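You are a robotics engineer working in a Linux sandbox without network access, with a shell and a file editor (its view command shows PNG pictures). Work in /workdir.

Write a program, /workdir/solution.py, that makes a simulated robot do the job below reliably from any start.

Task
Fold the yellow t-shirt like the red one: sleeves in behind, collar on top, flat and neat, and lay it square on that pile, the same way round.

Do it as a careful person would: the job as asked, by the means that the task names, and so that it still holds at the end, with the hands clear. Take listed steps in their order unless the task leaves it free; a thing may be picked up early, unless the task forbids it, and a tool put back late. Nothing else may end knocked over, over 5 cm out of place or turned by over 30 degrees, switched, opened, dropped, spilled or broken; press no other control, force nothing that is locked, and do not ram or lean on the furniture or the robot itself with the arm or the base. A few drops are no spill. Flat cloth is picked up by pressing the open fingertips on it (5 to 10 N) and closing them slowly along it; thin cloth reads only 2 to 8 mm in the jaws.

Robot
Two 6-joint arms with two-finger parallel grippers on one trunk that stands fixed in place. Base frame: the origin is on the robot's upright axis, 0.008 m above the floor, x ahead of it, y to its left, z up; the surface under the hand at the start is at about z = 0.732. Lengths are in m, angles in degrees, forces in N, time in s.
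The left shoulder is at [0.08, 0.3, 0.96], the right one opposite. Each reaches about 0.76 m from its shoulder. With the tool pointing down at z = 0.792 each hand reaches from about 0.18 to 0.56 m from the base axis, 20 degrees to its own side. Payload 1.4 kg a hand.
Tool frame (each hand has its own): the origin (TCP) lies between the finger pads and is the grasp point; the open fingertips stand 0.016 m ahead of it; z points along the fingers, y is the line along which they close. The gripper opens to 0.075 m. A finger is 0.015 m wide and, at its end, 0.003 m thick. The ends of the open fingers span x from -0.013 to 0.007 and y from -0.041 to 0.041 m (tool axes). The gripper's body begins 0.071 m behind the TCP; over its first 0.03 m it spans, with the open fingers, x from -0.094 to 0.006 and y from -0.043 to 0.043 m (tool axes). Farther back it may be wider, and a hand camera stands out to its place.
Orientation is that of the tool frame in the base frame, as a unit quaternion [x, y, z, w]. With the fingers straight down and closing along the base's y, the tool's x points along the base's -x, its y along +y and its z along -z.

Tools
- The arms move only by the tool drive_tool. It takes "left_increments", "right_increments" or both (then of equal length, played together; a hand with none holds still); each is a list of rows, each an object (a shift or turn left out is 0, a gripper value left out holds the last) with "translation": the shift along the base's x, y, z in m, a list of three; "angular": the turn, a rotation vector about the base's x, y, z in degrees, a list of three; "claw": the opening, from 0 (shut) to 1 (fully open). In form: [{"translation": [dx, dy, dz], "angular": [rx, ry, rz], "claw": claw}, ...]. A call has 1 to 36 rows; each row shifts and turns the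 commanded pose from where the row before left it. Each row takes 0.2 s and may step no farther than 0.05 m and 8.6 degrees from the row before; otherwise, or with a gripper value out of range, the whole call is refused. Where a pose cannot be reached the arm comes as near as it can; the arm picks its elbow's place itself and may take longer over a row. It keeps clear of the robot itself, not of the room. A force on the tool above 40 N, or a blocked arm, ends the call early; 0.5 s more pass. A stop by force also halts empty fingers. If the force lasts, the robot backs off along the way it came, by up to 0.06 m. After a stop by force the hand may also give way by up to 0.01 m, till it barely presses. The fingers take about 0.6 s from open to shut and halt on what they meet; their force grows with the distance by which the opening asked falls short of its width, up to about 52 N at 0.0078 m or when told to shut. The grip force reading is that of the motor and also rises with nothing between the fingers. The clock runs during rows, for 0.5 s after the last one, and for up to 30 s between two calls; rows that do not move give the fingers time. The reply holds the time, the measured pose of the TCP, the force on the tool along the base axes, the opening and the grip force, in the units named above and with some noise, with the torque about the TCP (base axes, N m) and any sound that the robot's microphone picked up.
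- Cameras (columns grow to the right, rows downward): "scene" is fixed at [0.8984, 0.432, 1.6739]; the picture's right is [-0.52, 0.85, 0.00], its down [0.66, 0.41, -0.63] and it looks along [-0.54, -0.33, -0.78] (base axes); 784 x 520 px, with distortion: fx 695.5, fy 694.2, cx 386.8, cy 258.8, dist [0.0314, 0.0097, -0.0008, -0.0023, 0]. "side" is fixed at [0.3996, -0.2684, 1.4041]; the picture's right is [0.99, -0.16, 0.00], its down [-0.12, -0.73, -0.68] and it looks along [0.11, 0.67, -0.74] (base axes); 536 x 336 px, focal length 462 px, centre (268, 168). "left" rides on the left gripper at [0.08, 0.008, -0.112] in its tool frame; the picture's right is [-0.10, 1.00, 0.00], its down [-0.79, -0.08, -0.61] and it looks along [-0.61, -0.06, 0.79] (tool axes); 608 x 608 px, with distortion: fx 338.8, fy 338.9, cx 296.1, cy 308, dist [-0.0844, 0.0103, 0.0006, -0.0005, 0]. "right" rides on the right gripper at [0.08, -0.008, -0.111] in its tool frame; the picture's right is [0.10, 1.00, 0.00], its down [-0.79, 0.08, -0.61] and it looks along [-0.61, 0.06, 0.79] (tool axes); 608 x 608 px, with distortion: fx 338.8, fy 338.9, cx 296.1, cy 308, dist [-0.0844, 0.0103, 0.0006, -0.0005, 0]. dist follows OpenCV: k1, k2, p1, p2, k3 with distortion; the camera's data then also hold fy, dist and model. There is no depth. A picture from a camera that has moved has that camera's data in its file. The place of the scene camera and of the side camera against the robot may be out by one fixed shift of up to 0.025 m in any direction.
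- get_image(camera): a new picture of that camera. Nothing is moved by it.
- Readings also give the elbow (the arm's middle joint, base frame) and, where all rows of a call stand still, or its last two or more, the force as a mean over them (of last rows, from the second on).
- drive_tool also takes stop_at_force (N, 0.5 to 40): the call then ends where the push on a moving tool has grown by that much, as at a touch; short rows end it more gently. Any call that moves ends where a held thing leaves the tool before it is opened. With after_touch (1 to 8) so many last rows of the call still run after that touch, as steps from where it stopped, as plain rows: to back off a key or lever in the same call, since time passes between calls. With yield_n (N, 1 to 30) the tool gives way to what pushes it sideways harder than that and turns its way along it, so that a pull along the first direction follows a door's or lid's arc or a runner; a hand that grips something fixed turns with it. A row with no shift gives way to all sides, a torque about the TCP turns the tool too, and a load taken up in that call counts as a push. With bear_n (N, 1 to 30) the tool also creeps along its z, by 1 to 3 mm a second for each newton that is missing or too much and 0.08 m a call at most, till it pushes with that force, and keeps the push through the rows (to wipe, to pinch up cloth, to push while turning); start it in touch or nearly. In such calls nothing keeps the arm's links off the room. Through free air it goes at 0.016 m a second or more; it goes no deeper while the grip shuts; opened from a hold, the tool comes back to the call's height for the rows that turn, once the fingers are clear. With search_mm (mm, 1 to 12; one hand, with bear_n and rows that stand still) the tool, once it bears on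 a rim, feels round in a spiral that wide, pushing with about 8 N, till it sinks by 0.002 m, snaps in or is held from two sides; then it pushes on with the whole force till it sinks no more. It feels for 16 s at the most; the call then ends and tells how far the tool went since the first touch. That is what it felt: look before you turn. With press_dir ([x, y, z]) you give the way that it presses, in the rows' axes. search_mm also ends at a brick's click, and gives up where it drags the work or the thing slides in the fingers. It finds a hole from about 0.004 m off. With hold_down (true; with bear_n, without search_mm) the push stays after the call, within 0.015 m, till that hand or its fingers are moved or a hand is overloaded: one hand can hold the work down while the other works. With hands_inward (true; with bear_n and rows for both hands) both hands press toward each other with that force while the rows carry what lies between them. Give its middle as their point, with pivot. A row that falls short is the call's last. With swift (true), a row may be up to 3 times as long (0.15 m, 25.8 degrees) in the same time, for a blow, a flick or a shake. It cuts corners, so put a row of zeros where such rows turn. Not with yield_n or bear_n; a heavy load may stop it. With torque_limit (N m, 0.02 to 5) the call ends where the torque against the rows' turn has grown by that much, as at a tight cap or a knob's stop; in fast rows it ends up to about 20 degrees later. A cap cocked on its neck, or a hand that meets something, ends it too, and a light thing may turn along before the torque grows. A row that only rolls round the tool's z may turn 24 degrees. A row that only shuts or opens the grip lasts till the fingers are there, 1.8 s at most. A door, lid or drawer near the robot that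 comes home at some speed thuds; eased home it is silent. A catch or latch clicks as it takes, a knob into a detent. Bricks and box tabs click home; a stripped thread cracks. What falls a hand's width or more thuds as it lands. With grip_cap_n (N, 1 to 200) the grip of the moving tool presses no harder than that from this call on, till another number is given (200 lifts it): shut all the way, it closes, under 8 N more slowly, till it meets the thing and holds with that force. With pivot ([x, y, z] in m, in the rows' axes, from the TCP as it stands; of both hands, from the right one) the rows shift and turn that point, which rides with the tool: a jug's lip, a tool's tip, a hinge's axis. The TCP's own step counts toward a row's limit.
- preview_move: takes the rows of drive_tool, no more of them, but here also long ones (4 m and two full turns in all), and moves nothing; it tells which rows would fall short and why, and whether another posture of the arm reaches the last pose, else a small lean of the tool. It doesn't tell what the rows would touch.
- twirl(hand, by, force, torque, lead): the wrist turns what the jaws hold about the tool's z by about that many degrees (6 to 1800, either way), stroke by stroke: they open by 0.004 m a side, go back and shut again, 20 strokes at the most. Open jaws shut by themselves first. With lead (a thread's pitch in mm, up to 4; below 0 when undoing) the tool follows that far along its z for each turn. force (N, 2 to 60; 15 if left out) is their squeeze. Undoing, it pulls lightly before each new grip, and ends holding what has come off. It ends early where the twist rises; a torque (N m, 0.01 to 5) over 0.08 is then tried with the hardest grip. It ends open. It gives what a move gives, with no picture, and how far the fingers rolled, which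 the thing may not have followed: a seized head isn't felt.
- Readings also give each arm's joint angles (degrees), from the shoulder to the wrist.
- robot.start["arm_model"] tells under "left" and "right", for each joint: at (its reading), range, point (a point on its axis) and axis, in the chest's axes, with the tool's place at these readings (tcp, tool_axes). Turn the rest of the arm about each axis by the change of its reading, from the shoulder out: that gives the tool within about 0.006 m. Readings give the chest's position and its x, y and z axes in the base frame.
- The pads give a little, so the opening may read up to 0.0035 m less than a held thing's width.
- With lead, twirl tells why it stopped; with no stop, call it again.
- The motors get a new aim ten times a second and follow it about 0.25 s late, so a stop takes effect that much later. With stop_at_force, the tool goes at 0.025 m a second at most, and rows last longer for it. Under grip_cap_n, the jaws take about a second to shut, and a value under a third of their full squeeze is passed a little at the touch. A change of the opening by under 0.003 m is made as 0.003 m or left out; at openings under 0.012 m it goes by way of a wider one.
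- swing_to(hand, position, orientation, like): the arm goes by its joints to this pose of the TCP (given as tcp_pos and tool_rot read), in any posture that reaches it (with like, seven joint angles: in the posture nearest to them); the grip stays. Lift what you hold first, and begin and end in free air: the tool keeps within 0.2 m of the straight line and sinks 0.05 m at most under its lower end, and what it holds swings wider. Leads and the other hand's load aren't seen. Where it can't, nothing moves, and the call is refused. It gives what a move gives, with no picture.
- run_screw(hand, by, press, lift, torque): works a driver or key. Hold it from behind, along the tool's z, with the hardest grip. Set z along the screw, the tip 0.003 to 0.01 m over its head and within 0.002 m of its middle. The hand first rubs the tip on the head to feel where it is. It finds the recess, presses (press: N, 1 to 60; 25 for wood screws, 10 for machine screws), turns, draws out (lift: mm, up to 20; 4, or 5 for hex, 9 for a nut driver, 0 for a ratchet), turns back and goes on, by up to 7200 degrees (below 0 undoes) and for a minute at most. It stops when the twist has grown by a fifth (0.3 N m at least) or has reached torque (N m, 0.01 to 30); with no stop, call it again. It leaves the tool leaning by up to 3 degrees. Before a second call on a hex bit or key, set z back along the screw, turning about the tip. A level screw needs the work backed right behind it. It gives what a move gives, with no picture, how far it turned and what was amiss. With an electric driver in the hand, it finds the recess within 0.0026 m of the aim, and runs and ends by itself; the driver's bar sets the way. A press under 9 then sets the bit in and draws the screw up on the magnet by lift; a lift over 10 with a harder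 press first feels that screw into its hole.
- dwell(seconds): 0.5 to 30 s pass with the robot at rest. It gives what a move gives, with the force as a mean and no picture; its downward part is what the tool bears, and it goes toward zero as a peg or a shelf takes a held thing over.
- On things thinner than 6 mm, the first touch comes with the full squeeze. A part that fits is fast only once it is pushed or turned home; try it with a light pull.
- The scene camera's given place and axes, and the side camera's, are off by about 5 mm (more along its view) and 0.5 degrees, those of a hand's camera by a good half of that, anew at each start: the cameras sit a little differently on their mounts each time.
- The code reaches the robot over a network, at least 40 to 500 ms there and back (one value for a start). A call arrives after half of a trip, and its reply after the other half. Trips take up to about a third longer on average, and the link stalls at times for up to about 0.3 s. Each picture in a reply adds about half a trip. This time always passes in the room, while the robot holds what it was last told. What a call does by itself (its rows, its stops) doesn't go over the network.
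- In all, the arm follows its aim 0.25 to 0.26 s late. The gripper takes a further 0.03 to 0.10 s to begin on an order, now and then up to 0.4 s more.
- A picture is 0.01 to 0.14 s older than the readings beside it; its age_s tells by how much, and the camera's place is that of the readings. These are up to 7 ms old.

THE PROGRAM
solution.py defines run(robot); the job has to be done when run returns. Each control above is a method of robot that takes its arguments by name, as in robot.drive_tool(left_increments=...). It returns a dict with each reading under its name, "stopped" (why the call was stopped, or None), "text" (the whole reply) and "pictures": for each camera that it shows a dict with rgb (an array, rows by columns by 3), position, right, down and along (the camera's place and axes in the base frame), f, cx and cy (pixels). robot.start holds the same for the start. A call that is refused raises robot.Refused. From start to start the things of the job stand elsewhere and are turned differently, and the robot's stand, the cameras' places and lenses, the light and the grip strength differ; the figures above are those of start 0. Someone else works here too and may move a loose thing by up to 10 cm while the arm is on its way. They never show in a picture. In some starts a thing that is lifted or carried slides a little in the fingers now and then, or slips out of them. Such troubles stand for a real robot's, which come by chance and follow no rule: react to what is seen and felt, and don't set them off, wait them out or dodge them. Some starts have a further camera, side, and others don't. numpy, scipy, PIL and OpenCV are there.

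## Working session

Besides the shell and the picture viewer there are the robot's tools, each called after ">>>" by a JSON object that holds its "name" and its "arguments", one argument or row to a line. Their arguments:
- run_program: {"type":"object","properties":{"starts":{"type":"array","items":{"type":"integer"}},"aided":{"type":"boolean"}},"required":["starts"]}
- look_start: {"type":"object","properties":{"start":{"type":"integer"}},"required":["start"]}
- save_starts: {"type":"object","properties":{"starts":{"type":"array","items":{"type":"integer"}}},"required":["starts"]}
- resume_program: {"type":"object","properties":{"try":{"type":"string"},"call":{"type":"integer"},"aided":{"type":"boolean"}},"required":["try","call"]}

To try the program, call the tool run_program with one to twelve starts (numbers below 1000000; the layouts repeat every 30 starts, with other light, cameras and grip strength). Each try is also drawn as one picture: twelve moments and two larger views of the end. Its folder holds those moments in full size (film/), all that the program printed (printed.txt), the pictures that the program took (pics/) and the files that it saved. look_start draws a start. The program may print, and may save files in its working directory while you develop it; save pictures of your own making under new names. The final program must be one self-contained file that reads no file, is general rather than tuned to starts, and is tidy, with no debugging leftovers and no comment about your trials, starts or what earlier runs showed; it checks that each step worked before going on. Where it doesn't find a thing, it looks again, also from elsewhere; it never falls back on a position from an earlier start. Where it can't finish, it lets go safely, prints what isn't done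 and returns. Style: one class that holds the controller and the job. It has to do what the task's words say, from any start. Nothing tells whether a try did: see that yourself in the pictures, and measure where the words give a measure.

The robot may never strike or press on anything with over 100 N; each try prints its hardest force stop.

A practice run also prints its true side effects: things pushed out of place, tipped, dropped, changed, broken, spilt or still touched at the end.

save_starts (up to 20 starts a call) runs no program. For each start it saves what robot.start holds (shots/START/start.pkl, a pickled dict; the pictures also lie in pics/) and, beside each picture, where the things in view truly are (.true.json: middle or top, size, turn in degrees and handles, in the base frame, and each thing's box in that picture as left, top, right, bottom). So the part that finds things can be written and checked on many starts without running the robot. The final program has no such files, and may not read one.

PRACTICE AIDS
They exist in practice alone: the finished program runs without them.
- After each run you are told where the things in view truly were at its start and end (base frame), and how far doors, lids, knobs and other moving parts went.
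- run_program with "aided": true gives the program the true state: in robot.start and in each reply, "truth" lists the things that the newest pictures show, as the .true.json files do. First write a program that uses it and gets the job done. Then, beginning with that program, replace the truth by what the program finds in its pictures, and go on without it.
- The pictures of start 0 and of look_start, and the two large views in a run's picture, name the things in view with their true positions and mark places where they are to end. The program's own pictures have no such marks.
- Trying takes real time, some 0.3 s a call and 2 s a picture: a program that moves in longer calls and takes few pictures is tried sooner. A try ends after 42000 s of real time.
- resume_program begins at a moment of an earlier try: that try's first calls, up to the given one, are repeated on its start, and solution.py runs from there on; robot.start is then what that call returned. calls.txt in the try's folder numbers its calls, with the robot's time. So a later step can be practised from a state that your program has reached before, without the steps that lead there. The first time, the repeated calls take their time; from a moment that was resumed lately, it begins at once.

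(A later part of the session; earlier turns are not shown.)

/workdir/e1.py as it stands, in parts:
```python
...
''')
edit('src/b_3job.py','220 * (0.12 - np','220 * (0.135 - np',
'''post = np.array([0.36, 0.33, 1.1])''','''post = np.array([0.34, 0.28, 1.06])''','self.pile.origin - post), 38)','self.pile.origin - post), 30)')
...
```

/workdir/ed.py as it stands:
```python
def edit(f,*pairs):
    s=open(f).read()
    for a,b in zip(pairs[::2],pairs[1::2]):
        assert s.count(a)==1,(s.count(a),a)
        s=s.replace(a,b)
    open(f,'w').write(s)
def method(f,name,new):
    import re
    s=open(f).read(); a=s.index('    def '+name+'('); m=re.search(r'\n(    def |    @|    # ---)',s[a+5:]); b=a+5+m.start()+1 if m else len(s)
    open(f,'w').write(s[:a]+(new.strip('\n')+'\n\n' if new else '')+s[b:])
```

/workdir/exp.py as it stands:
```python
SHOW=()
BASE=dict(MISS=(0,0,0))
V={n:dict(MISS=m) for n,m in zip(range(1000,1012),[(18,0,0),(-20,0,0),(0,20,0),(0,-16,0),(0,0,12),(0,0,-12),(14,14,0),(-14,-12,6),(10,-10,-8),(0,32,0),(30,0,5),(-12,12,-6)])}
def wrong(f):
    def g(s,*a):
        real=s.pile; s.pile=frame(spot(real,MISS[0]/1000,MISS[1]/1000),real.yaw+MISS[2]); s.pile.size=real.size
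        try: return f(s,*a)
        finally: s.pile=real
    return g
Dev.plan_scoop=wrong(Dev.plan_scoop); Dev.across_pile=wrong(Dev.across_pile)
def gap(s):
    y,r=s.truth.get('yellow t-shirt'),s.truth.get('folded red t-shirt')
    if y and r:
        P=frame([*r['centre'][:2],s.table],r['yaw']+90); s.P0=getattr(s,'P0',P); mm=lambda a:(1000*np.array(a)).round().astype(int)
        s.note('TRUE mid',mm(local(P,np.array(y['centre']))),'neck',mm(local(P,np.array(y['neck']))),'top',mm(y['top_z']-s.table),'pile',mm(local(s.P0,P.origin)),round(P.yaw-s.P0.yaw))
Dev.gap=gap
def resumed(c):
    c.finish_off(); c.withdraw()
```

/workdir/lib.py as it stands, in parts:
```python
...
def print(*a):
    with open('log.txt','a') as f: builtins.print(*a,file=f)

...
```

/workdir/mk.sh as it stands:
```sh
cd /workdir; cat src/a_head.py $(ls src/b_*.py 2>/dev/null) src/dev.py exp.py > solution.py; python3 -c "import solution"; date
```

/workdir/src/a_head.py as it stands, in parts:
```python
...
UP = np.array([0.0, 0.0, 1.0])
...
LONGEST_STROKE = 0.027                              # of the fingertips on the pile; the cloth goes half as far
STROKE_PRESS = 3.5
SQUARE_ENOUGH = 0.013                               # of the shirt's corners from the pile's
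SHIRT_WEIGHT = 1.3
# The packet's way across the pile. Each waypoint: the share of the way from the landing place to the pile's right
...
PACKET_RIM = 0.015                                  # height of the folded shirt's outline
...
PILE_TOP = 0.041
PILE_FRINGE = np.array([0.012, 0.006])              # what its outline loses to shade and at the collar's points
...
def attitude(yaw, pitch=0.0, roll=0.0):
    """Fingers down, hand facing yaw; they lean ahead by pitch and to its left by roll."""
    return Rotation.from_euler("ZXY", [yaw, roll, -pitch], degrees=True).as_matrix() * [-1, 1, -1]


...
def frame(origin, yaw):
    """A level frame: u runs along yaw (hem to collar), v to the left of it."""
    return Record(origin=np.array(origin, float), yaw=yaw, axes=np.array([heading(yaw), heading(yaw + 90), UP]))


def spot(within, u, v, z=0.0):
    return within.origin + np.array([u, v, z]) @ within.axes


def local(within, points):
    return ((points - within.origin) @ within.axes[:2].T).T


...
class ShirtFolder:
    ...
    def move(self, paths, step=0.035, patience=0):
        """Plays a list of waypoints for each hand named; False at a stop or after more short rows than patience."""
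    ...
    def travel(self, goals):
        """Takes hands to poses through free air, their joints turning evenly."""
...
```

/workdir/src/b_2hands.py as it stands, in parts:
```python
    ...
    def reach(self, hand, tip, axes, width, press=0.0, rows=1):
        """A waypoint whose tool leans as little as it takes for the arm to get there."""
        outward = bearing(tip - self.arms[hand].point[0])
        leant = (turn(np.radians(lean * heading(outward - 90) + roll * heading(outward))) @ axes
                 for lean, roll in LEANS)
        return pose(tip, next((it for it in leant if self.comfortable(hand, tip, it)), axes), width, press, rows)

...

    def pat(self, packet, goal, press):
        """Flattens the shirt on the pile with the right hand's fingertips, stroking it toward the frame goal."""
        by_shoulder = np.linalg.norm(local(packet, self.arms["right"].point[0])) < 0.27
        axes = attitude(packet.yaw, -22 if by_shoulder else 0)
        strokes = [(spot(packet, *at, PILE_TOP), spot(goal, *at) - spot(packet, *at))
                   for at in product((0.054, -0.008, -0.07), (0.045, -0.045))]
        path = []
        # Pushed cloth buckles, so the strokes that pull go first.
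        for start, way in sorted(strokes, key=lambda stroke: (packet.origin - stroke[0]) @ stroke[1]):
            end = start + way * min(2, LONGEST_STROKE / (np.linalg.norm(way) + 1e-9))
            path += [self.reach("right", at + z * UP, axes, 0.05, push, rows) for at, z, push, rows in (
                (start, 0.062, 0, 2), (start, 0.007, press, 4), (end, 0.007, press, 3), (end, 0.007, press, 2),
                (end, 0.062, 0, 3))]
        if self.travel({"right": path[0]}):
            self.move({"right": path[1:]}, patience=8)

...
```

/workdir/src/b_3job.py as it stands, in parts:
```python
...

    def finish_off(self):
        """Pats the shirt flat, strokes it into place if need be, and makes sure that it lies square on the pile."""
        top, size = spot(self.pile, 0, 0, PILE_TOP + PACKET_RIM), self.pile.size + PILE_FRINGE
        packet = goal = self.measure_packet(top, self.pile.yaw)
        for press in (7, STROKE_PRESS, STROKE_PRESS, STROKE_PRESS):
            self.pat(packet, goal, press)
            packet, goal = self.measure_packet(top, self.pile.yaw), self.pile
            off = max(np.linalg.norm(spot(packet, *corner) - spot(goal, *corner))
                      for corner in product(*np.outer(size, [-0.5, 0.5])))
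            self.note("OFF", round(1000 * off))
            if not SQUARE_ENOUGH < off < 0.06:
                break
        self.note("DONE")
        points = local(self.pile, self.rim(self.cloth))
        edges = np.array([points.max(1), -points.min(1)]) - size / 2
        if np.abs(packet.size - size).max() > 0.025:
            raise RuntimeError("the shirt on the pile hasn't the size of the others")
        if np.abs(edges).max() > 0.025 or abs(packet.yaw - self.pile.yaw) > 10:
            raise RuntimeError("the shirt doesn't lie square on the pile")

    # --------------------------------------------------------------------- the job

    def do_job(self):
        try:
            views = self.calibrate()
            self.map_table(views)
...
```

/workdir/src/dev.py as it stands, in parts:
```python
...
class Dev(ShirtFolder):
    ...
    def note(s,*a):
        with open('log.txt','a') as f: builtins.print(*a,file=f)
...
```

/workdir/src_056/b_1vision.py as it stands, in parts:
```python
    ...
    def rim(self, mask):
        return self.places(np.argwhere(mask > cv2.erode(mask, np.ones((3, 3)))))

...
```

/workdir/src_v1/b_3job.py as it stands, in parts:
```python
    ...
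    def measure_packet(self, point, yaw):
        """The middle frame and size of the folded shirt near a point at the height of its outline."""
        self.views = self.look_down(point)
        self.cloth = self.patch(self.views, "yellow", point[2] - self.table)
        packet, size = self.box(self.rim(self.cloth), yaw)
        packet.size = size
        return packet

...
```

>>> {"name": "run_program", "arguments": {
  "starts": [1000,1001,1002,1003,1004,1005,1006,1007,1008,1009,1010,1011],
  "aided": true
}}

```text
start 1000: the program ran to its end; ended at 314 s after 148 calls; force stops 0; side effects: none; picture: runs/064_start1000/film.png
truly, at the start (base frame, m): yellow t-shirt middle [0.483, -0.016, 0.738], its own corners (two of the hem, then the upper outer ends) [[0.273, -0.16, 0.738], [0.284, 0.141, 0.738], [0.592, 0.211, 0.739], [0.577, -0.249, 0.739]], the middle of its top edge [0.663, -0.022, 0.738], 100% lying open; folded red t-shirt middle [0.503, -0.448, 0.766], turned -56.0 degrees; folded white t-shirt middle [0.503, -0.446, 0.746], turned -59.0 degrees
truly, at the end (base frame, m): yellow t-shirt middle [0.502, -0.45, 0.788], its own corners (two of the hem, then the upper outer ends) [[0.571, -0.388, 0.787], [0.619, -0.45, 0.79], [0.522, -0.412, 0.79], [0.541, -0.469, 0.791]], the middle of its top edge [0.559, -0.408, 0.784], 29% lying open; folded red t-shirt middle [0.503, -0.448, 0.766], turned -56.0 degrees; folded white t-shirt middle [0.503, -0.446, 0.746], turned -59.0 degrees

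start 1001: the program ran to its end; ended at 351 s after 148 calls; force stops 0; side effects: none; picture: runs/064_start1001/film.png
truly, at the start (base frame, m): yellow t-shirt middle [0.494, -0.082, 0.733], its own corners (two of the hem, then the upper outer ends) [[0.286, -0.227, 0.732], [0.293, 0.074, 0.733], [0.601, 0.146, 0.733], [0.59, -0.314, 0.733]], the middle of its top edge [0.675, -0.086, 0.732], 100% lying open; folded red t-shirt middle [0.366, -0.484, 0.761], turned -60.0 degrees; folded white t-shirt middle [0.366, -0.478, 0.74], turned -63.0 degrees
truly, at the end (base frame, m): yellow t-shirt middle [0.352, -0.491, 0.782], its own corners (two of the hem, then the upper outer ends) [[0.408, -0.413, 0.778], [0.444, -0.5, 0.78], [0.371, -0.469, 0.776], [0.392, -0.509, 0.791]], the middle of its top edge [0.436, -0.431, 0.773], 30% lying open; folded red t-shirt middle [0.366, -0.484, 0.761], turned -60.0 degrees; folded white t-shirt middle [0.366, -0.478, 0.74], turned -63.0 degrees

start 1002: the program ran to its end; ended at 283 s after 150 calls; force stops 0; side effects: none; picture: runs/064_start1002/film.png
truly, at the start (base frame, m): yellow t-shirt middle [0.398, 0.018, 0.75], its own corners (two of the hem, then the upper outer ends) [[0.203, -0.145, 0.75], [0.184, 0.156, 0.751], [0.485, 0.254, 0.751], [0.513, -0.205, 0.751]], the middle of its top edge [0.578, 0.029, 0.75], 100% lying open; folded red t-shirt middle [0.271, -0.335, 0.779], turned -95.0 degrees; folded white t-shirt middle [0.276, -0.33, 0.758], turned -97.0 degrees
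truly, at the end (base frame, m): yellow t-shirt middle [0.261, -0.346, 0.803], its own corners (two of the hem, then the upper outer ends) [[0.361, -0.313, 0.797], [0.334, -0.383, 0.79], [0.293, -0.335, 0.799], [0.28, -0.383, 0.813]], the middle of its top edge [0.36, -0.366, 0.795], 26% lying open; folded red t-shirt middle [0.27, -0.335, 0.779], turned -95.0 degrees; folded white t-shirt middle [0.276, -0.33, 0.758], turned -97.0 degrees

start 1003: the program ran to its end; ended at 340 s after 159 calls; force stops 0; side effects: none; picture: runs/064_start1003/film.png
truly, at the start (base frame, m): yellow t-shirt middle [0.408, 0.089, 0.749], its own corners (two of the hem, then the upper outer ends) [[0.206, -0.065, 0.748], [0.2, 0.236, 0.749], [0.505, 0.321, 0.749], [0.513, -0.139, 0.749]], the middle of its top edge [0.588, 0.093, 0.748], 100% lying open; folded red t-shirt middle [0.492, -0.323, 0.777], turned -116.0 degrees; folded white t-shirt middle [0.494, -0.32, 0.756], turned -119.0 degrees
truly, at the end (base frame, m): yellow t-shirt middle [0.483, -0.319, 0.8], its own corners (two of the hem, then the upper outer ends) [[0.561, -0.359, 0.803], [0.527, -0.417, 0.789], [0.526, -0.29, 0.801], [0.485, -0.37, 0.803]], the middle of its top edge [0.571, -0.368, 0.803], 26% lying open; folded red t-shirt middle [0.493, -0.323, 0.777], turned -116.0 degrees; folded white t-shirt middle [0.494, -0.32, 0.756], turned -119.0 degrees

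start 1004: the program ran to its end; ended at 262 s after 141 calls; force stops 0; side effects: none; picture: runs/064_start1004/film.png
truly, at the start (base frame, m): yellow t-shirt middle [0.476, 0.041, 0.74], its own corners (two of the hem, then the upper outer ends) [[0.286, -0.129, 0.74], [0.257, 0.171, 0.741], [0.554, 0.28, 0.741], [0.599, -0.178, 0.741]], the middle of its top edge [0.655, 0.058, 0.74], 100% lying open; folded red t-shirt middle [0.457, -0.337, 0.769], turned -71.0 degrees; folded white t-shirt middle [0.46, -0.327, 0.748], turned -73.0 degrees
truly, at the end (base frame, m): yellow t-shirt middle [0.447, -0.34, 0.791], its own corners (two of the hem, then the upper outer ends) [[0.524, -0.283, 0.785], [0.485, -0.32, 0.78], [0.458, -0.291, 0.789], [0.487, -0.36, 0.803]], the middle of its top edge [0.544, -0.306, 0.78], 29% lying open; folded red t-shirt middle [0.457, -0.337, 0.769], turned -71.0 degrees; folded white t-shirt middle [0.46, -0.327, 0.748], turned -73.0 degrees

start 1005: the program ran to its end; ended at 281 s after 141 calls; force stops 0; side effects: none; picture: runs/064_start1005/film.png
truly, at the start (base frame, m): yellow t-shirt middle [0.512, 0.019, 0.742], its own corners (two of the hem, then the upper outer ends) [[0.324, -0.152, 0.742], [0.293, 0.147, 0.742], [0.589, 0.258, 0.743], [0.637, -0.2, 0.743]], the middle of its top edge [0.692, 0.037, 0.741], 100% lying open; folded red t-shirt middle [0.354, -0.411, 0.77], turned -115.0 degrees; folded white t-shirt middle [0.358, -0.409, 0.75], turned -118.0 degrees
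truly, at the end (base frame, m): yellow t-shirt middle [0.342, -0.413, 0.792], its own corners (two of the hem, then the upper outer ends) [[0.434, -0.43, 0.787], [0.388, -0.504, 0.792], [0.374, -0.402, 0.788], [0.343, -0.45, 0.801]], the middle of its top edge [0.428, -0.463, 0.782], 28% lying open; folded red t-shirt middle [0.354, -0.411, 0.77], turned -115.0 degrees; folded white t-shirt middle [0.358, -0.409, 0.75], turned -118.0 degrees

start 1006: the program ran to its end; ended at 304 s after 148 calls; force stops 0; side effects: none; picture: runs/064_start1006/film.png
truly, at the start (base frame, m): yellow t-shirt middle [0.454, -0.002, 0.735], its own corners (two of the hem, then the upper outer ends) [[0.24, -0.14, 0.734], [0.259, 0.161, 0.735], [0.569, 0.222, 0.735], [0.541, -0.238, 0.735]], the middle of its top edge [0.634, -0.013, 0.734], 100% lying open; folded red t-shirt middle [0.462, -0.487, 0.763], turned -56.0 degrees; folded white t-shirt middle [0.461, -0.485, 0.742], turned -58.0 degrees
truly, at the end (base frame, m): yellow t-shirt middle [0.458, -0.488, 0.784], its own corners (two of the hem, then the upper outer ends) [[0.507, -0.407, 0.783], [0.561, -0.494, 0.781], [0.459, -0.45, 0.78], [0.503, -0.505, 0.793]], the middle of its top edge [0.541, -0.432, 0.774], 29% lying open; folded red t-shirt middle [0.462, -0.488, 0.763], turned -56.0 degrees; folded white t-shirt middle [0.461, -0.485, 0.742], turned -58.0 degrees

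start 1007: the program ran to its end; ended at 346 s after 155 calls; force stops 0; side effects: none; picture: runs/064_start1007/film.png
truly, at the start (base frame, m): yellow t-shirt middle [0.461, 0.063, 0.746], its own corners (two of the hem, then the upper outer ends) [[0.235, -0.052, 0.745], [0.284, 0.245, 0.746], [0.599, 0.274, 0.746], [0.523, -0.181, 0.746]], the middle of its top edge [0.639, 0.034, 0.745], 100% lying open; folded red t-shirt middle [0.42, -0.315, 0.774], turned -75.0 degrees; folded white t-shirt middle [0.423, -0.305, 0.753], turned -78.0 degrees
truly, at the end (base frame, m): yellow t-shirt middle [0.412, -0.324, 0.788], its own corners (two of the hem, then the upper outer ends) [[0.494, -0.27, 0.789], [0.502, -0.387, 0.774], [0.444, -0.401, 0.786], [0.443, -0.341, 0.792]], the middle of its top edge [0.506, -0.269, 0.786], 35% lying open; folded red t-shirt middle [0.419, -0.313, 0.774], turned -76.0 degrees; folded white t-shirt middle [0.423, -0.304, 0.753], turned -78.0 degrees
Not done: the shirt doesn't lie neatly folded on the pile (the shirt on the pile hasn't the size of the others).

start 1008: the program ran to its end; ended at 328 s after 168 calls; force stops 0; side effects: none; picture: runs/064_start1008/film.png
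truly, at the start (base frame, m): yellow t-shirt middle [0.387, 0.123, 0.749], its own corners (two of the hem, then the upper outer ends) [[0.197, -0.046, 0.748], [0.169, 0.254, 0.749], [0.466, 0.362, 0.749], [0.509, -0.097, 0.749]], the middle of its top edge [0.566, 0.14, 0.748], 100% lying open; folded red t-shirt middle [0.268, -0.369, 0.777], turned -87.0 degrees; folded white t-shirt middle [0.274, -0.364, 0.756], turned -90.0 degrees
truly, at the end (base frame, m): yellow t-shirt middle [0.266, -0.365, 0.798], its own corners (two of the hem, then the upper outer ends) [[0.358, -0.339, 0.795], [0.349, -0.417, 0.788], [0.276, -0.326, 0.796], [0.294, -0.406, 0.809]], the middle of its top edge [0.357, -0.35, 0.794], 27% lying open; folded red t-shirt middle [0.267, -0.369, 0.777], turned -87.0 degrees; folded white t-shirt middle [0.274, -0.364, 0.756], turned -90.0 degrees

start 1009: the program ran to its end; ended at 359 s after 155 calls; force stops 0; side effects: none; picture: runs/064_start1009/film.png
truly, at the start (base frame, m): yellow t-shirt middle [0.468, -0.022, 0.737], its own corners (two of the hem, then the upper outer ends) [[0.253, -0.158, 0.736], [0.274, 0.142, 0.737], [0.585, 0.2, 0.737], [0.553, -0.259, 0.737]], the middle of its top edge [0.648, -0.035, 0.736], 100% lying open; folded red t-shirt middle [0.41, -0.453, 0.765], turned -74.0 degrees; folded white t-shirt middle [0.414, -0.443, 0.744], turned -77.0 degrees
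truly, at the end (base frame, m): yellow t-shirt middle [0.401, -0.456, 0.786], its own corners (two of the hem, then the upper outer ends) [[0.478, -0.394, 0.782], [0.485, -0.468, 0.777], [0.416, -0.419, 0.782], [0.435, -0.485, 0.797]], the middle of its top edge [0.5, -0.438, 0.777], 28% lying open; folded red t-shirt middle [0.411, -0.455, 0.765], turned -73.0 degrees; folded white t-shirt middle [0.414, -0.445, 0.744], turned -76.0 degrees

start 1010: the program ran to its end; ended at 347 s after 157 calls; force stops 0; side effects: none; picture: runs/064_start1010/film.png
truly, at the start (base frame, m): yellow t-shirt middle [0.456, -0.012, 0.747], its own corners (two of the hem, then the upper outer ends) [[0.242, -0.15, 0.747], [0.26, 0.15, 0.748], [0.57, 0.212, 0.748], [0.543, -0.248, 0.748]], the middle of its top edge [0.636, -0.023, 0.747], 100% lying open; folded red t-shirt middle [0.339, -0.415, 0.775], turned -120.0 degrees; folded white t-shirt middle [0.342, -0.413, 0.755], turned -123.0 degrees
truly, at the end (base frame, m): yellow t-shirt middle [0.341, -0.418, 0.797], its own corners (two of the hem, then the upper outer ends) [[0.441, -0.434, 0.79], [0.384, -0.529, 0.781], [0.376, -0.41, 0.792], [0.341, -0.468, 0.805]], the middle of its top edge [0.423, -0.453, 0.791], 27% lying open; folded red t-shirt middle [0.339, -0.415, 0.775], turned -120.0 degrees; folded white t-shirt middle [0.342, -0.413, 0.755], turned -123.0 degrees

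start 1011: the program ran to its end; ended at 345 s after 155 calls; force stops 0; side effects: none; picture: runs/064_start1011/film.png
truly, at the start (base frame, m): yellow t-shirt middle [0.529, 0.081, 0.739], its own corners (two of the hem, then the upper outer ends) [[0.367, -0.114, 0.738], [0.294, 0.178, 0.739], [0.571, 0.329, 0.74], [0.683, -0.117, 0.74]], the middle of its top edge [0.704, 0.125, 0.738], 100% lying open; folded red t-shirt middle [0.444, -0.383, 0.767], turned -69.0 degrees; folded white t-shirt middle [0.447, -0.372, 0.746], turned -72.0 degrees
truly, at the end (base frame, m): yellow t-shirt middle [0.428, -0.386, 0.788], its own corners (two of the hem, then the upper outer ends) [[0.503, -0.325, 0.785], [0.517, -0.409, 0.778], [0.441, -0.356, 0.782], [0.459, -0.42, 0.798]], the middle of its top edge [0.523, -0.347, 0.779], 29% lying open; folded red t-shirt middle [0.445, -0.383, 0.767], turned -69.0 degrees; folded white t-shirt middle [0.447, -0.372, 0.746], turned -72.0 degrees
```

```bash
cd /workdir && cat > conv.py <<'E'
import cv2,numpy as np,glob,sys,re
ims=[]
for d in sorted(glob.glob(f'runs/{sys.argv[1]}_*')):
    L=[l.strip() for l in open(d+'/log.txt')]
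    print(d[-4:],[l[:70] for l in L if 'FAIL' in l])
    for i,l in enumerate(L):
        if l.startswith('END'): print('    ',l[4:],'|',L[i+1][5:] if L[i+1].startswith('TRUE') else '',[x for x in L[i+1:i+4] if x.startswith('OFF')])
    F=sorted(glob.glob(d+'/T*end*.jpg'))
    if F:
        o=np.hstack([cv2.imread(f)[20:-20,25:-25] for f in (F[1],F[-1])]); cv2.putText(o,d[-4:],(4,18),0,0.6,(255,255,255),2); ims.append(o)
ims+=[0*ims[0]]*(-len(ims)%3)
cv2.imwrite('pics/m.png',np.vstack([np.hstack(ims[i:i+3]) for i in range(0,len(ims),3)]))
E
python3 conv.py 064
```

```text
1000 []
     [31 -2] 2 [194 179] [-66 129 -90  90] | mid [23 -1] neck [120   6] top 89 pile [0 0] 0 []
     [27 -1] 3 [192 185] [-71 125 -91  95] | mid [23  2] neck [122   7] top 72 pile [0 0] 0 ['OFF 33']
     [12  5] 1 [182 186] [-80 102 -88  98] | mid [9 5] neck [78  9] top 77 pile [0 0] 0 ['OFF 15']
     [ 2 -4] 2 [182 193] [-91  95 -99  92] | mid [-2 -1] neck [69  2] top 75 pile [0 0] 0 ['OFF 8']
1001 []
     [-14  -6] 3 [201 189] [-113   89 -104   89] | mid [-24  -8] neck [73 -1] top 75 pile [0 0] 0 []
     [-17  -6] 3 [201 190] [-117   85 -103   89] | mid [-25  -7] neck [73  2] top 69 pile [-1  1] 0 ['OFF 24']
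     [-5 -1] 4 [204 191] [-109   99  -98   98] | mid [-14  -1] neck [87 10] top 72 pile [-1  1] 0 ['OFF 13']
     [-5  1] 3 [206 192] [-107  100  -96   99] | mid [-16   1] neck [87 11] top 70 pile [0 0] 0 ['OFF 10']
1002 []
     [ 2 16] -2 [191 185] [-96  98 -75 108] | mid [-7 11] neck [89 10] top 84 pile [0 0] 0 []
     [-2 16] 0 [193 180] [-98  95 -74 106] | mid [-5 15] neck [92 12] top 75 pile [-1  0] 0 ['OFF 16']
     [-4 -3] 3 [200 168] [-101   95  -89   83] | mid [ -8 -12] neck [ 92 -23] top 79 pile [-1  0] 0 ['OFF 11']
1003 []
     [  4 -22] -1 [190 175] [ -92   98 -110   68] | mid [ -6 -21] neck [ 93 -22] top 83 pile [0 0] 0 []
     [  1 -20] -2 [192 170] [ -96   99 -105   65] | mid [ -6 -21] neck [ 94 -24] top 72 pile [0 0] 0 ['OFF 24']
     [-1 -1] -2 [194 169] [-100   97  -85   85] | mid [-11  -1] neck [90 -6] top 79 pile [1 0] 0 ['OFF 7']
1004 []
     [ 5 -4] 11 [197 183] [ -99  111 -108  100] | mid [-4 -6] neck [94 15] top 87 pile [0 0] 0 []
     [0 0] 12 [202 180] [-106  110 -102  102] | mid [-7 -3] neck [95 18] top 73 pile [0 0] 0 ['OFF 29']
     [-1  3] -0 [200 181] [-102   98  -87   93] | mid [-10   0] neck [92  1] top 73 pile [0 0] 0 ['OFF 5']
1005 []
     [0 3] -10 [205 175] [-113  101  -93  103] | mid [-8  2] neck [ 88 -16] top 81 pile [0 0] 0 []
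     [-4  5] -9 [201 177] [-113   99  -93  102] | mid [-10   2] neck [ 89 -17] top 73 pile [0 0] 0 ['OFF 26']
     [-3 -3] -3 [199 174] [-106   96  -93   85] | mid [-10  -7] neck [ 89 -16] top 75 pile [0 0] 0 ['OFF 12']
1006 []
     [16 14] -1 [195 180] [-82 113 -77 103] | mid [ 8 12] neck [107  21] top 89 pile [0 0] 0 []
     [15 12] 1 [195 180] [-83 113 -77 103] | mid [10 14] neck [108  20] top 74 pile [0 0] 0 ['OFF 22']
     [4 9] 4 [198 186] [-100  106  -80  103] | mid [-3  8] neck [97 17] top 74 pile [-1 -1] 0 ['OFF 20']
     [2 7] -1 [203 185] [-99 104 -87  99] | mid [-3  2] neck [97  2] top 72 pile [-1 -1] 0 ['OFF 9']
1007 []
     [  1 -28] 12 [187 189] [-106   99 -131   74] | mid [-11 -38] neck [82 -7] top 75 pile [0 1] 0 []
     [  1 -30] 12 [192 188] [-108  100 -127   71] | mid [-14 -40] neck [ 82 -11] top 67 pile [0 1] 0 ['OFF 54']
     [ -5 -17] 7 [201 192] [-106   98 -119   83] | mid [-13 -26] neck [82 11] top 68 pile [0 1] 0 ['OFF 34']
     [ -2 -10] 7 [207 205] [ -99  104 -122   96] | mid [ -9 -15] neck [92 23] top 66 pile [-1  1] 0 ['OFF 26']
     [-3 -3] 4 [209 210] [-104  103 -114  100] | mid [-9 -9] neck [95 22] top 65 pile [0 2] -1 ['OFF 13']
1008 []
     [ 14 -13] -10 [185 186] [ -90  114 -102   87] | mid [ 4 -9] neck [100 -24] top 80 pile [0 0] 0 []
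     [ 12 -13] -9 [186 187] [ -90  112 -101   87] | mid [ 6 -9] neck [105 -26] top 70 pile [0 0] 0 ['OFF 38']
     [11 -7] -7 [194 192] [ -91  114 -101   91] | mid [2 0] neck [103  -5] top 73 pile [0 0] 0 ['OFF 28']
     [ 6 -2] -3 [191 196] [-93 105 -99  94] | mid [-1  4] neck [91 14] top 72 pile [-1  0] 0 ['OFF 12']
1009 []
     [ 2 27] -2 [199 180] [-101  102  -62  118] | mid [-6 26] neck [92 21] top 81 pile [0 0] 0 []
     [-2 27] -1 [198 173] [-103   98  -59  115] | mid [-7 30] neck [92 26] top 69 pile [ 0 -1] 0 ['OFF 30']
     [ 0 13] -1 [201 173] [-102   99  -73  100] | mid [-9 13] neck [91  8] top 74 pile [ 0 -2] 1 ['OFF 15']
     [-5  8] 2 [198 178] [-103   95  -81   99] | mid [-12   5] neck [88 -1] top 76 pile [ 0 -2] 1 ['OFF 14']
     [-3  5] -1 [196 181] [-102   96  -85   95] | mid [-10   2] neck [ 90 -10] top 75 pile [ 0 -2] 1 ['OFF 7']
1010 []
     [27 -9] 8 [180 194] [ -73  122 -108   93] | mid [ 23 -11] neck [112   6] top 79 pile [0 0] 0 []
     [ 24 -10] 10 [185 193] [ -76  123 -105   89] | mid [ 22 -10] neck [113   5] top 74 pile [0 0] 0 ['OFF 49']
     [17 -4] 4 [191 188] [-81 113 -97  95] | mid [13 -5] neck [104   9] top 81 pile [0 0] 0 ['OFF 27']
     [8 2] -1 [188 191] [-87 101 -94  96] | mid [ 3 -2] neck [92  9] top 76 pile [0 0] 0 ['OFF 9']
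1011 []
     [-13   6] -7 [191 182] [-118   89  -81  103] | mid [-23   7] neck [73 -1] top 82 pile [0 0] 0 []
     [-15  10] -6 [197 178] [-121   89  -83  106] | mid [-24  12] neck [75  3] top 71 pile [0 0] 0 ['OFF 33']
     [-11   9] -4 [198 178] [-114   92  -84  100] | mid [-21   9] neck [81  7] top 70 pile [1 0] 0 ['OFF 23']
     [-7  7] -2 [201 180] [-110   94  -86   97] | mid [-18   6] neck [84  5] top 73 pile [1 0] 0 ['OFF 15']
     [-6  5] -1 [201 180] [-108   94  -86   96] | mid [-17   3] neck [86  6] top 73 pile [1 0] 0 ['OFF 10']
```

View /workdir/pics/m.png

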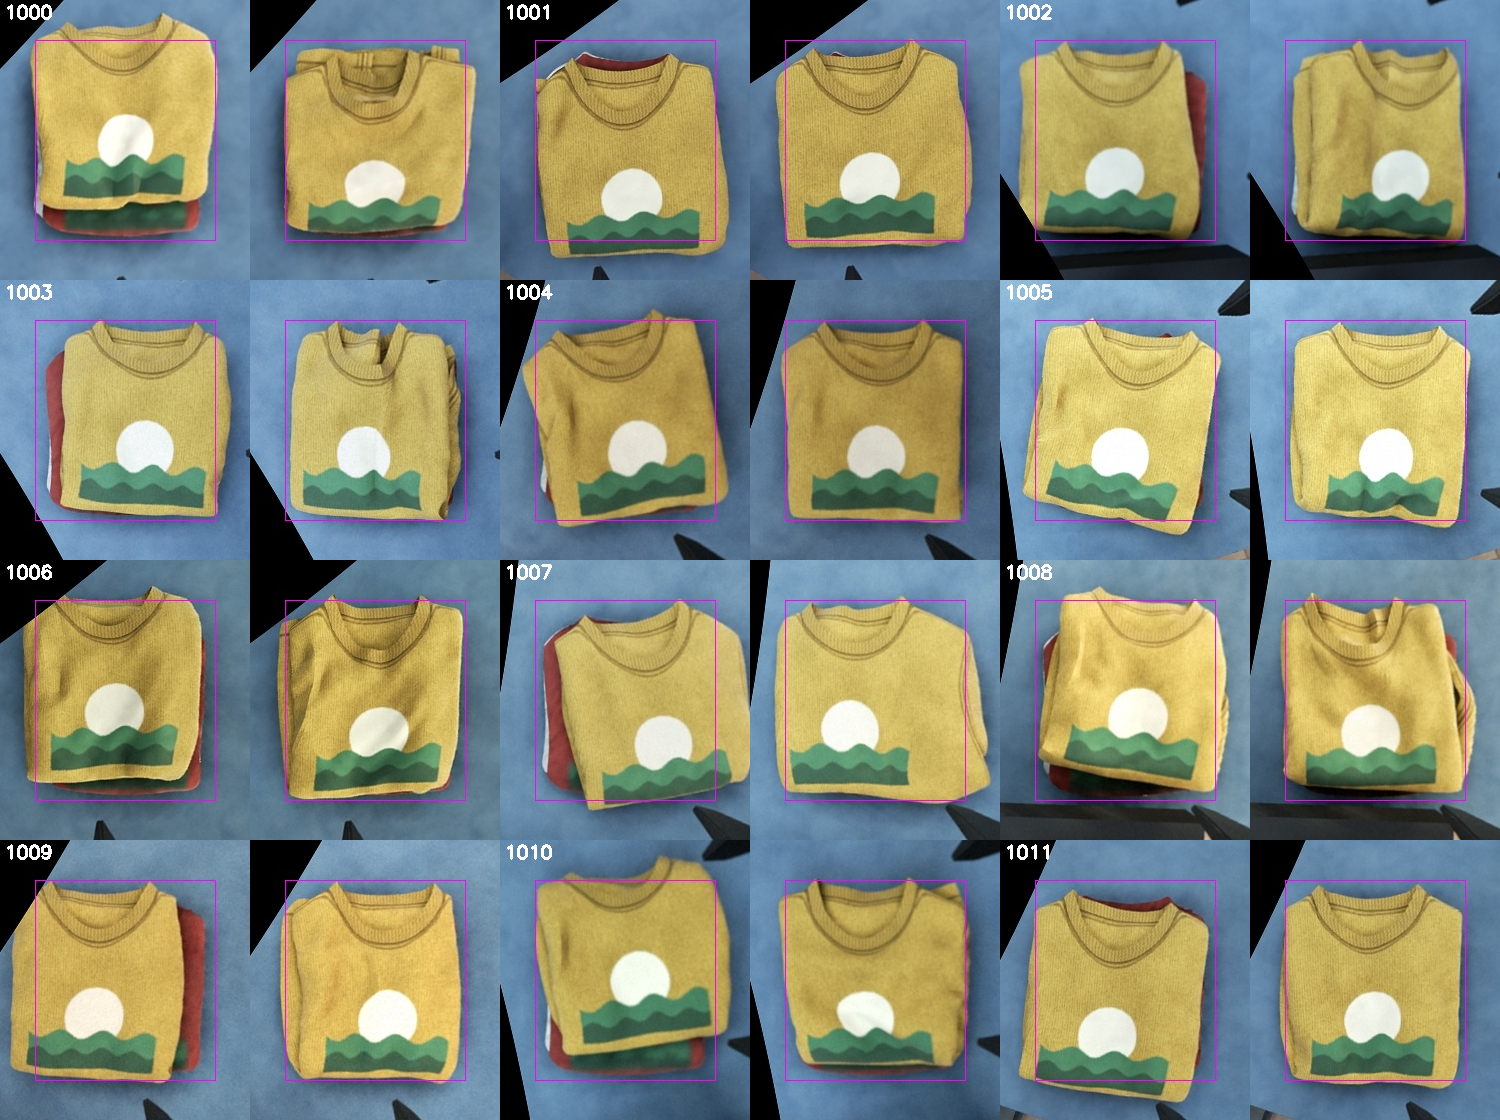

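```bash
cd /workdir && python3 - <<'E'
from ed import *
method('src/b_2hands.py','pat','''    def pat(self, packet, goal, press):
        """Pats the shirt on the pile with the right hand's fingertips, stroking it toward the frame goal."""
        by_shoulder = np.linalg.norm(local(packet, self.arms["right"].point[0])) < 0.27
        axes, path = attitude(packet.yaw, -22 if by_shoulder else 0), []
        strokes = [(spot(packet, *at, PILE_TOP), spot(goal, *at) - spot(packet, *at))
                   for at in product((0.054, -0.008, -0.07), (0.045, -0.045))]
        # Pushed cloth buckles, so the strokes that pull go first.
        for start, way in sorted(strokes, key=lambda stroke: (packet.origin - stroke[0]) @ stroke[1]):
            end = start + way * min(2, LONGEST_STROKE / (np.linalg.norm(way) + 1e-9))
            path += [self.reach("right", at + z * UP, axes, 0.05, push, rows) for at, z, push, rows in (
                (start, 0.062, 0, 2), (start, 0.007, press, 4), (end, 0.007, press, 2), (end, 0.007, press, 2),
                (end, 0.062, 0, 3))]
        if self.travel({"right": path[0]}):
            self.move({"right": path[1:]}, patience=8)
''')
method('src/b_3job.py','finish_off','''    def finish_off(self):
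        """Pats the shirt flat, strokes it into place if need be, and makes sure that it lies square on the pile."""
        pile = self.pile
        top, size = spot(pile, 0, 0, PILE_TOP + PACKET_RIM), pile.size + PILE_FRINGE
        packet = goal = self.measure_packet(top, pile.yaw)
        for attempt in range(4):
            if attempt:
                # The top layer slides ahead of the others, so only half of a shift is made good.
                goal = frame((packet.origin + pile.origin) / 2, pile.yaw)
                self.pat(packet, goal, 3.5)
            self.pat(goal, goal, 7)
            packet = self.measure_packet(top, pile.yaw)
            off = max(np.linalg.norm(spot(packet, *corner) - spot(pile, *corner))
                      for corner in product(*np.outer(size, [-0.5, 0.5])))
            self.note("OFF", round(1000 * off))
            if not SQUARE_ENOUGH < off < 0.08:
                break
        self.note("DONE")
        points = local(pile, self.rim(self.cloth))
        edges = np.array([points.max(1), -points.min(1)]) - size / 2
        if np.abs(packet.size - size).max() > 0.025:
            raise RuntimeError("the shirt on the pile hasn't the size of the others")
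        if np.abs(edges).max() > 0.025 or abs(packet.yaw - pile.yaw) > 10:
            raise RuntimeError("the shirt doesn't lie square on the pile")
''')
edit('src/a_head.py','''STROKE_PRESS = 3.5
SQUARE_ENOUGH = 0.013                               # of the shirt's corners from the pile's
''','''SQUARE_ENOUGH = 0.018                               # distance of the shirt's corners from the pile's
''')
s=open('exp.py').read()
s=s.replace("range(1000,1012),[(18,0,0),(-20,0,0),(0,20,0),(0,-16,0),(0,0,12),(0,0,-12),(14,14,0),(-14,-12,6),(10,-10,-8),(0,32,0),(30,0,5),(-12,12,-6)]","range(1012,1024),[(16,0,0),(-20,0,0),(0,22,0),(0,0,0),(0,0,9),(0,0,-9),(8,10,3),(0,-17,0),(6,-6,-5),(0,30,0),(0,-24,0),(-8,10,-5)]")
open('exp.py','w').write(s)
E
sh mk.sh
```

```text
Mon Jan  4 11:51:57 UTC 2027
```

>>> {"name": "run_program", "arguments": {
  "starts": [1012,1013,1014,1015,1016,1017,1018,1019,1020,1021,1022,1023],
  "aided": true
}}

```text
start 1012: the program ran to its end; ended at 326 s after 156 calls; force stops 0; side effects: none; picture: runs/065_start1012/film.png
truly, at the start (base frame, m): yellow t-shirt middle [0.503, 0.036, 0.751], its own corners (two of the hem, then the upper outer ends) [[0.324, -0.145, 0.751], [0.277, 0.152, 0.751], [0.567, 0.279, 0.752], [0.639, -0.176, 0.752]], the middle of its top edge [0.681, 0.064, 0.751], 100% lying open; folded red t-shirt middle [0.541, -0.352, 0.779], turned -102.0 degrees; folded white t-shirt middle [0.545, -0.348, 0.759], turned -104.0 degrees
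truly, at the end (base frame, m): yellow t-shirt middle [0.542, -0.356, 0.801], its own corners (two of the hem, then the upper outer ends) [[0.638, -0.348, 0.791], [0.626, -0.43, 0.787], [0.583, -0.324, 0.801], [0.561, -0.393, 0.809]], the middle of its top edge [0.627, -0.373, 0.798], 27% lying open; folded red t-shirt middle [0.541, -0.352, 0.779], turned -102.0 degrees; folded white t-shirt middle [0.545, -0.348, 0.759], turned -104.0 degrees

start 1013: the program ran to its end; ended at 411 s after 178 calls; force stops 0; side effects: none; picture: runs/065_start1013/film.png
truly, at the start (base frame, m): yellow t-shirt middle [0.535, -0.083, 0.736], its own corners (two of the hem, then the upper outer ends) [[0.327, -0.229, 0.736], [0.333, 0.072, 0.737], [0.641, 0.145, 0.737], [0.631, -0.315, 0.737]], the middle of its top edge [0.715, -0.087, 0.736], 100% lying open; folded red t-shirt middle [0.44, -0.476, 0.765], turned -99.0 degrees; folded white t-shirt middle [0.446, -0.472, 0.744], turned -101.0 degrees
truly, at the end (base frame, m): yellow t-shirt middle [0.413, -0.47, 0.785], its own corners (two of the hem, then the upper outer ends) [[0.507, -0.458, 0.78], [0.479, -0.547, 0.776], [0.442, -0.442, 0.784], [0.429, -0.505, 0.785]], the middle of its top edge [0.509, -0.486, 0.777], 29% lying open; folded red t-shirt middle [0.44, -0.476, 0.765], turned -99.0 degrees; folded white t-shirt middle [0.446, -0.472, 0.744], turned -101.0 degrees

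start 1014: the program ran to its end; ended at 322 s after 165 calls; force stops 0; side effects: none; picture: runs/065_start1014/film.png
truly, at the start (base frame, m): yellow t-shirt middle [0.379, 0.011, 0.737], its own corners (two of the hem, then the upper outer ends) [[0.179, -0.147, 0.737], [0.169, 0.154, 0.737], [0.472, 0.244, 0.738], [0.488, -0.216, 0.738]], the middle of its top edge [0.559, 0.017, 0.737], 100% lying open; folded red t-shirt middle [0.347, -0.402, 0.765], turned -121.0 degrees; folded white t-shirt middle [0.349, -0.398, 0.745], turned -124.0 degrees
truly, at the end (base frame, m): yellow t-shirt middle [0.344, -0.382, 0.787], its own corners (two of the hem, then the upper outer ends) [[0.444, -0.389, 0.781], [0.404, -0.445, 0.777], [0.386, -0.364, 0.78], [0.33, -0.417, 0.795]], the middle of its top edge [0.433, -0.438, 0.777], 29% lying open; folded red t-shirt middle [0.347, -0.402, 0.765], turned -121.0 degrees; folded white t-shirt middle [0.349, -0.398, 0.745], turned -124.0 degrees

start 1015: the program ran to its end; ended at 249 s after 143 calls; force stops 0; side effects: none; picture: runs/065_start1015/film.png
truly, at the start (base frame, m): yellow t-shirt middle [0.431, 0.032, 0.742], its own corners (two of the hem, then the upper outer ends) [[0.252, -0.149, 0.741], [0.206, 0.149, 0.742], [0.496, 0.275, 0.743], [0.566, -0.18, 0.743]], the middle of its top edge [0.609, 0.059, 0.741], 100% lying open; folded red t-shirt middle [0.371, -0.393, 0.77], turned -89.0 degrees; folded white t-shirt middle [0.377, -0.387, 0.75], turned -92.0 degrees
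truly, at the end (base frame, m): yellow t-shirt middle [0.367, -0.392, 0.793], its own corners (two of the hem, then the upper outer ends) [[0.455, -0.368, 0.784], [0.447, -0.447, 0.782], [0.388, -0.35, 0.79], [0.393, -0.44, 0.797]], the middle of its top edge [0.463, -0.397, 0.782], 27% lying open; folded red t-shirt middle [0.371, -0.393, 0.77], turned -89.0 degrees; folded white t-shirt middle [0.377, -0.387, 0.75], turned -92.0 degrees

start 1016: the program ran to its end; ended at 256 s after 143 calls; force stops 0; side effects: none; picture: runs/065_start1016/film.png
truly, at the start (base frame, m): yellow t-shirt middle [0.41, 0.099, 0.734], its own corners (two of the hem, then the upper outer ends) [[0.22, -0.07, 0.733], [0.192, 0.23, 0.734], [0.49, 0.337, 0.734], [0.532, -0.121, 0.735]], the middle of its top edge [0.589, 0.115, 0.733], 100% lying open; folded red t-shirt middle [0.315, -0.316, 0.762], turned -64.0 degrees; folded white t-shirt middle [0.317, -0.308, 0.741], turned -66.0 degrees
truly, at the end (base frame, m): yellow t-shirt middle [0.314, -0.32, 0.785], its own corners (two of the hem, then the upper outer ends) [[0.374, -0.249, 0.774], [0.412, -0.318, 0.782], [0.306, -0.293, 0.777], [0.345, -0.337, 0.787]], the middle of its top edge [0.394, -0.269, 0.774], 27% lying open; folded red t-shirt middle [0.315, -0.316, 0.762], turned -64.0 degrees; folded white t-shirt middle [0.317, -0.308, 0.741], turned -66.0 degrees

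start 1017: the program ran to its end; ended at 302 s after 154 calls; force stops 0; side effects: none; picture: runs/065_start1017/film.png
truly, at the start (base frame, m): yellow t-shirt middle [0.431, 0.125, 0.749], its own corners (two of the hem, then the upper outer ends) [[0.273, -0.074, 0.748], [0.194, 0.217, 0.749], [0.468, 0.374, 0.749], [0.589, -0.07, 0.749]], the middle of its top edge [0.605, 0.172, 0.748], 100% lying open; folded red t-shirt middle [0.535, -0.27, 0.777], turned -68.0 degrees; folded white t-shirt middle [0.537, -0.259, 0.756], turned -70.0 degrees
truly, at the end (base frame, m): yellow t-shirt middle [0.524, -0.269, 0.797], its own corners (two of the hem, then the upper outer ends) [[0.602, -0.199, 0.794], [0.629, -0.309, 0.799], [0.533, -0.248, 0.792], [0.56, -0.299, 0.802]], the middle of its top edge [0.618, -0.242, 0.8], 30% lying open; folded red t-shirt middle [0.535, -0.27, 0.777], turned -68.0 degrees; folded white t-shirt middle [0.537, -0.259, 0.756], turned -70.0 degrees

start 1018: the program ran to its end; ended at 288 s after 145 calls; force stops 0; side effects: none; picture: runs/065_start1018/film.png
truly, at the start (base frame, m): yellow t-shirt middle [0.505, 0.081, 0.743], its own corners (two of the hem, then the upper outer ends) [[0.262, 0.006, 0.743], [0.361, 0.291, 0.743], [0.676, 0.266, 0.744], [0.526, -0.169, 0.744]], the middle of its top edge [0.675, 0.023, 0.743], 100% lying open; folded red t-shirt middle [0.546, -0.324, 0.771], turned -110.0 degrees
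truly, at the end (base frame, m): yellow t-shirt middle [0.54, -0.325, 0.794], its own corners (two of the hem, then the upper outer ends) [[0.631, -0.326, 0.787], [0.62, -0.362, 0.783], [0.564, -0.307, 0.789], [0.539, -0.373, 0.806]], the middle of its top edge [0.634, -0.353, 0.783], 27% lying open; folded red t-shirt middle [0.546, -0.324, 0.771], turned -110.0 degrees; folded white t-shirt middle [0.551, -0.321, 0.751], turned -112.0 degrees

start 1019: the program ran to its end; ended at 262 s after 134 calls; force stops 0; side effects: none; picture: runs/065_start1019/film.png
truly, at the start (base frame, m): yellow t-shirt middle [0.464, 0.185, 0.744], its own corners (two of the hem, then the upper outer ends) [[0.248, 0.05, 0.743], [0.271, 0.351, 0.744], [0.582, 0.407, 0.744], [0.548, -0.052, 0.744]], the middle of its top edge [0.644, 0.171, 0.743], 100% lying open; folded red t-shirt middle [0.492, -0.239, 0.772], turned -95.0 degrees; folded white t-shirt middle [0.496, -0.235, 0.751], turned -98.0 degrees
truly, at the end (base frame, m): yellow t-shirt middle [0.481, -0.252, 0.793], its own corners (two of the hem, then the upper outer ends) [[0.574, -0.224, 0.789], [0.533, -0.268, 0.783], [0.495, -0.217, 0.791], [0.501, -0.295, 0.801]], the middle of its top edge [0.587, -0.26, 0.784], 29% lying open; folded red t-shirt middle [0.492, -0.239, 0.772], turned -95.0 degrees; folded white t-shirt middle [0.496, -0.235, 0.751], turned -98.0 degrees

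start 1020: the program ran to its end; ended at 374 s after 167 calls; force stops 0; side effects: none; picture: runs/065_start1020/film.png
truly, at the start (base frame, m): yellow t-shirt middle [0.478, 0.166, 0.746], its own corners (two of the hem, then the upper outer ends) [[0.268, 0.023, 0.746], [0.278, 0.324, 0.747], [0.587, 0.393, 0.747], [0.571, -0.067, 0.747]], the middle of its top edge [0.658, 0.161, 0.746], 100% lying open; folded red t-shirt middle [0.531, -0.301, 0.775], turned -64.0 degrees; folded white t-shirt middle [0.532, -0.291, 0.754], turned -66.0 degrees
truly, at the end (base frame, m): yellow t-shirt middle [0.519, -0.291, 0.796], its own corners (two of the hem, then the upper outer ends) [[0.591, -0.216, 0.795], [0.626, -0.309, 0.794], [0.546, -0.279, 0.789], [0.543, -0.32, 0.805]], the middle of its top edge [0.607, -0.254, 0.793], 27% lying open; folded red t-shirt middle [0.531, -0.302, 0.775], turned -64.0 degrees; folded white t-shirt middle [0.532, -0.291, 0.754], turned -66.0 degrees

start 1021: the program ran to its end; ended at 343 s after 154 calls; force stops 0; side effects: none; picture: runs/065_start1021/film.png
truly, at the start (base frame, m): yellow t-shirt middle [0.441, 0.044, 0.752], its own corners (two of the hem, then the upper outer ends) [[0.246, -0.119, 0.752], [0.228, 0.182, 0.752], [0.529, 0.279, 0.753], [0.556, -0.18, 0.753]], the middle of its top edge [0.621, 0.054, 0.751], 100% lying open; folded red t-shirt middle [0.324, -0.447, 0.78], turned -92.0 degrees; folded white t-shirt middle [0.329, -0.442, 0.76], turned -94.0 degrees
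truly, at the end (base frame, m): yellow t-shirt middle [0.31, -0.428, 0.799], its own corners (two of the hem, then the upper outer ends) [[0.407, -0.378, 0.798], [0.398, -0.479, 0.792], [0.335, -0.403, 0.796], [0.333, -0.457, 0.808]], the middle of its top edge [0.407, -0.435, 0.797], 27% lying open; folded red t-shirt middle [0.323, -0.457, 0.78], turned -91.0 degrees; folded white t-shirt middle [0.328, -0.451, 0.76], turned -94.0 degrees

start 1022: the program ran to its end; ended at 296 s after 154 calls; force stops 0; side effects: none; picture: runs/065_start1022/film.png
truly, at the start (base frame, m): yellow t-shirt middle [0.448, 0.079, 0.746], its own corners (two of the hem, then the upper outer ends) [[0.253, -0.084, 0.745], [0.234, 0.217, 0.746], [0.535, 0.315, 0.747], [0.563, -0.145, 0.747]], the middle of its top edge [0.628, 0.09, 0.745], 100% lying open; folded red t-shirt middle [0.545, -0.316, 0.774], turned -116.0 degrees
truly, at the end (base frame, m): yellow t-shirt middle [0.531, -0.328, 0.794], its own corners (two of the hem, then the upper outer ends) [[0.614, -0.357, 0.791], [0.571, -0.428, 0.782], [0.576, -0.315, 0.795], [0.534, -0.372, 0.804]], the middle of its top edge [0.623, -0.369, 0.787], 29% lying open; folded red t-shirt middle [0.55, -0.311, 0.774], turned -119.0 degrees; folded white t-shirt middle [0.55, -0.307, 0.754], turned -121.0 degrees

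start 1023: the program ran to its end; ended at 408 s after 176 calls; force stops 0; side effects: none; picture: runs/065_start1023/film.png
truly, at the start (base frame, m): yellow t-shirt middle [0.438, 0.042, 0.739], its own corners (two of the hem, then the upper outer ends) [[0.209, -0.067, 0.739], [0.265, 0.229, 0.739], [0.581, 0.25, 0.74], [0.495, -0.203, 0.74]], the middle of its top edge [0.616, 0.009, 0.738], 100% lying open; folded red t-shirt middle [0.35, -0.381, 0.767], turned -87.0 degrees; folded white t-shirt middle [0.355, -0.373, 0.747], turned -90.0 degrees
truly, at the end (base frame, m): yellow t-shirt middle [0.327, -0.371, 0.788], its own corners (two of the hem, then the upper outer ends) [[0.423, -0.352, 0.785], [0.417, -0.416, 0.779], [0.359, -0.335, 0.787], [0.345, -0.41, 0.796]], the middle of its top edge [0.423, -0.372, 0.786], 27% lying open; folded red t-shirt middle [0.35, -0.382, 0.767], turned -87.0 degrees; folded white t-shirt middle [0.355, -0.373, 0.747], turned -90.0 degrees
```

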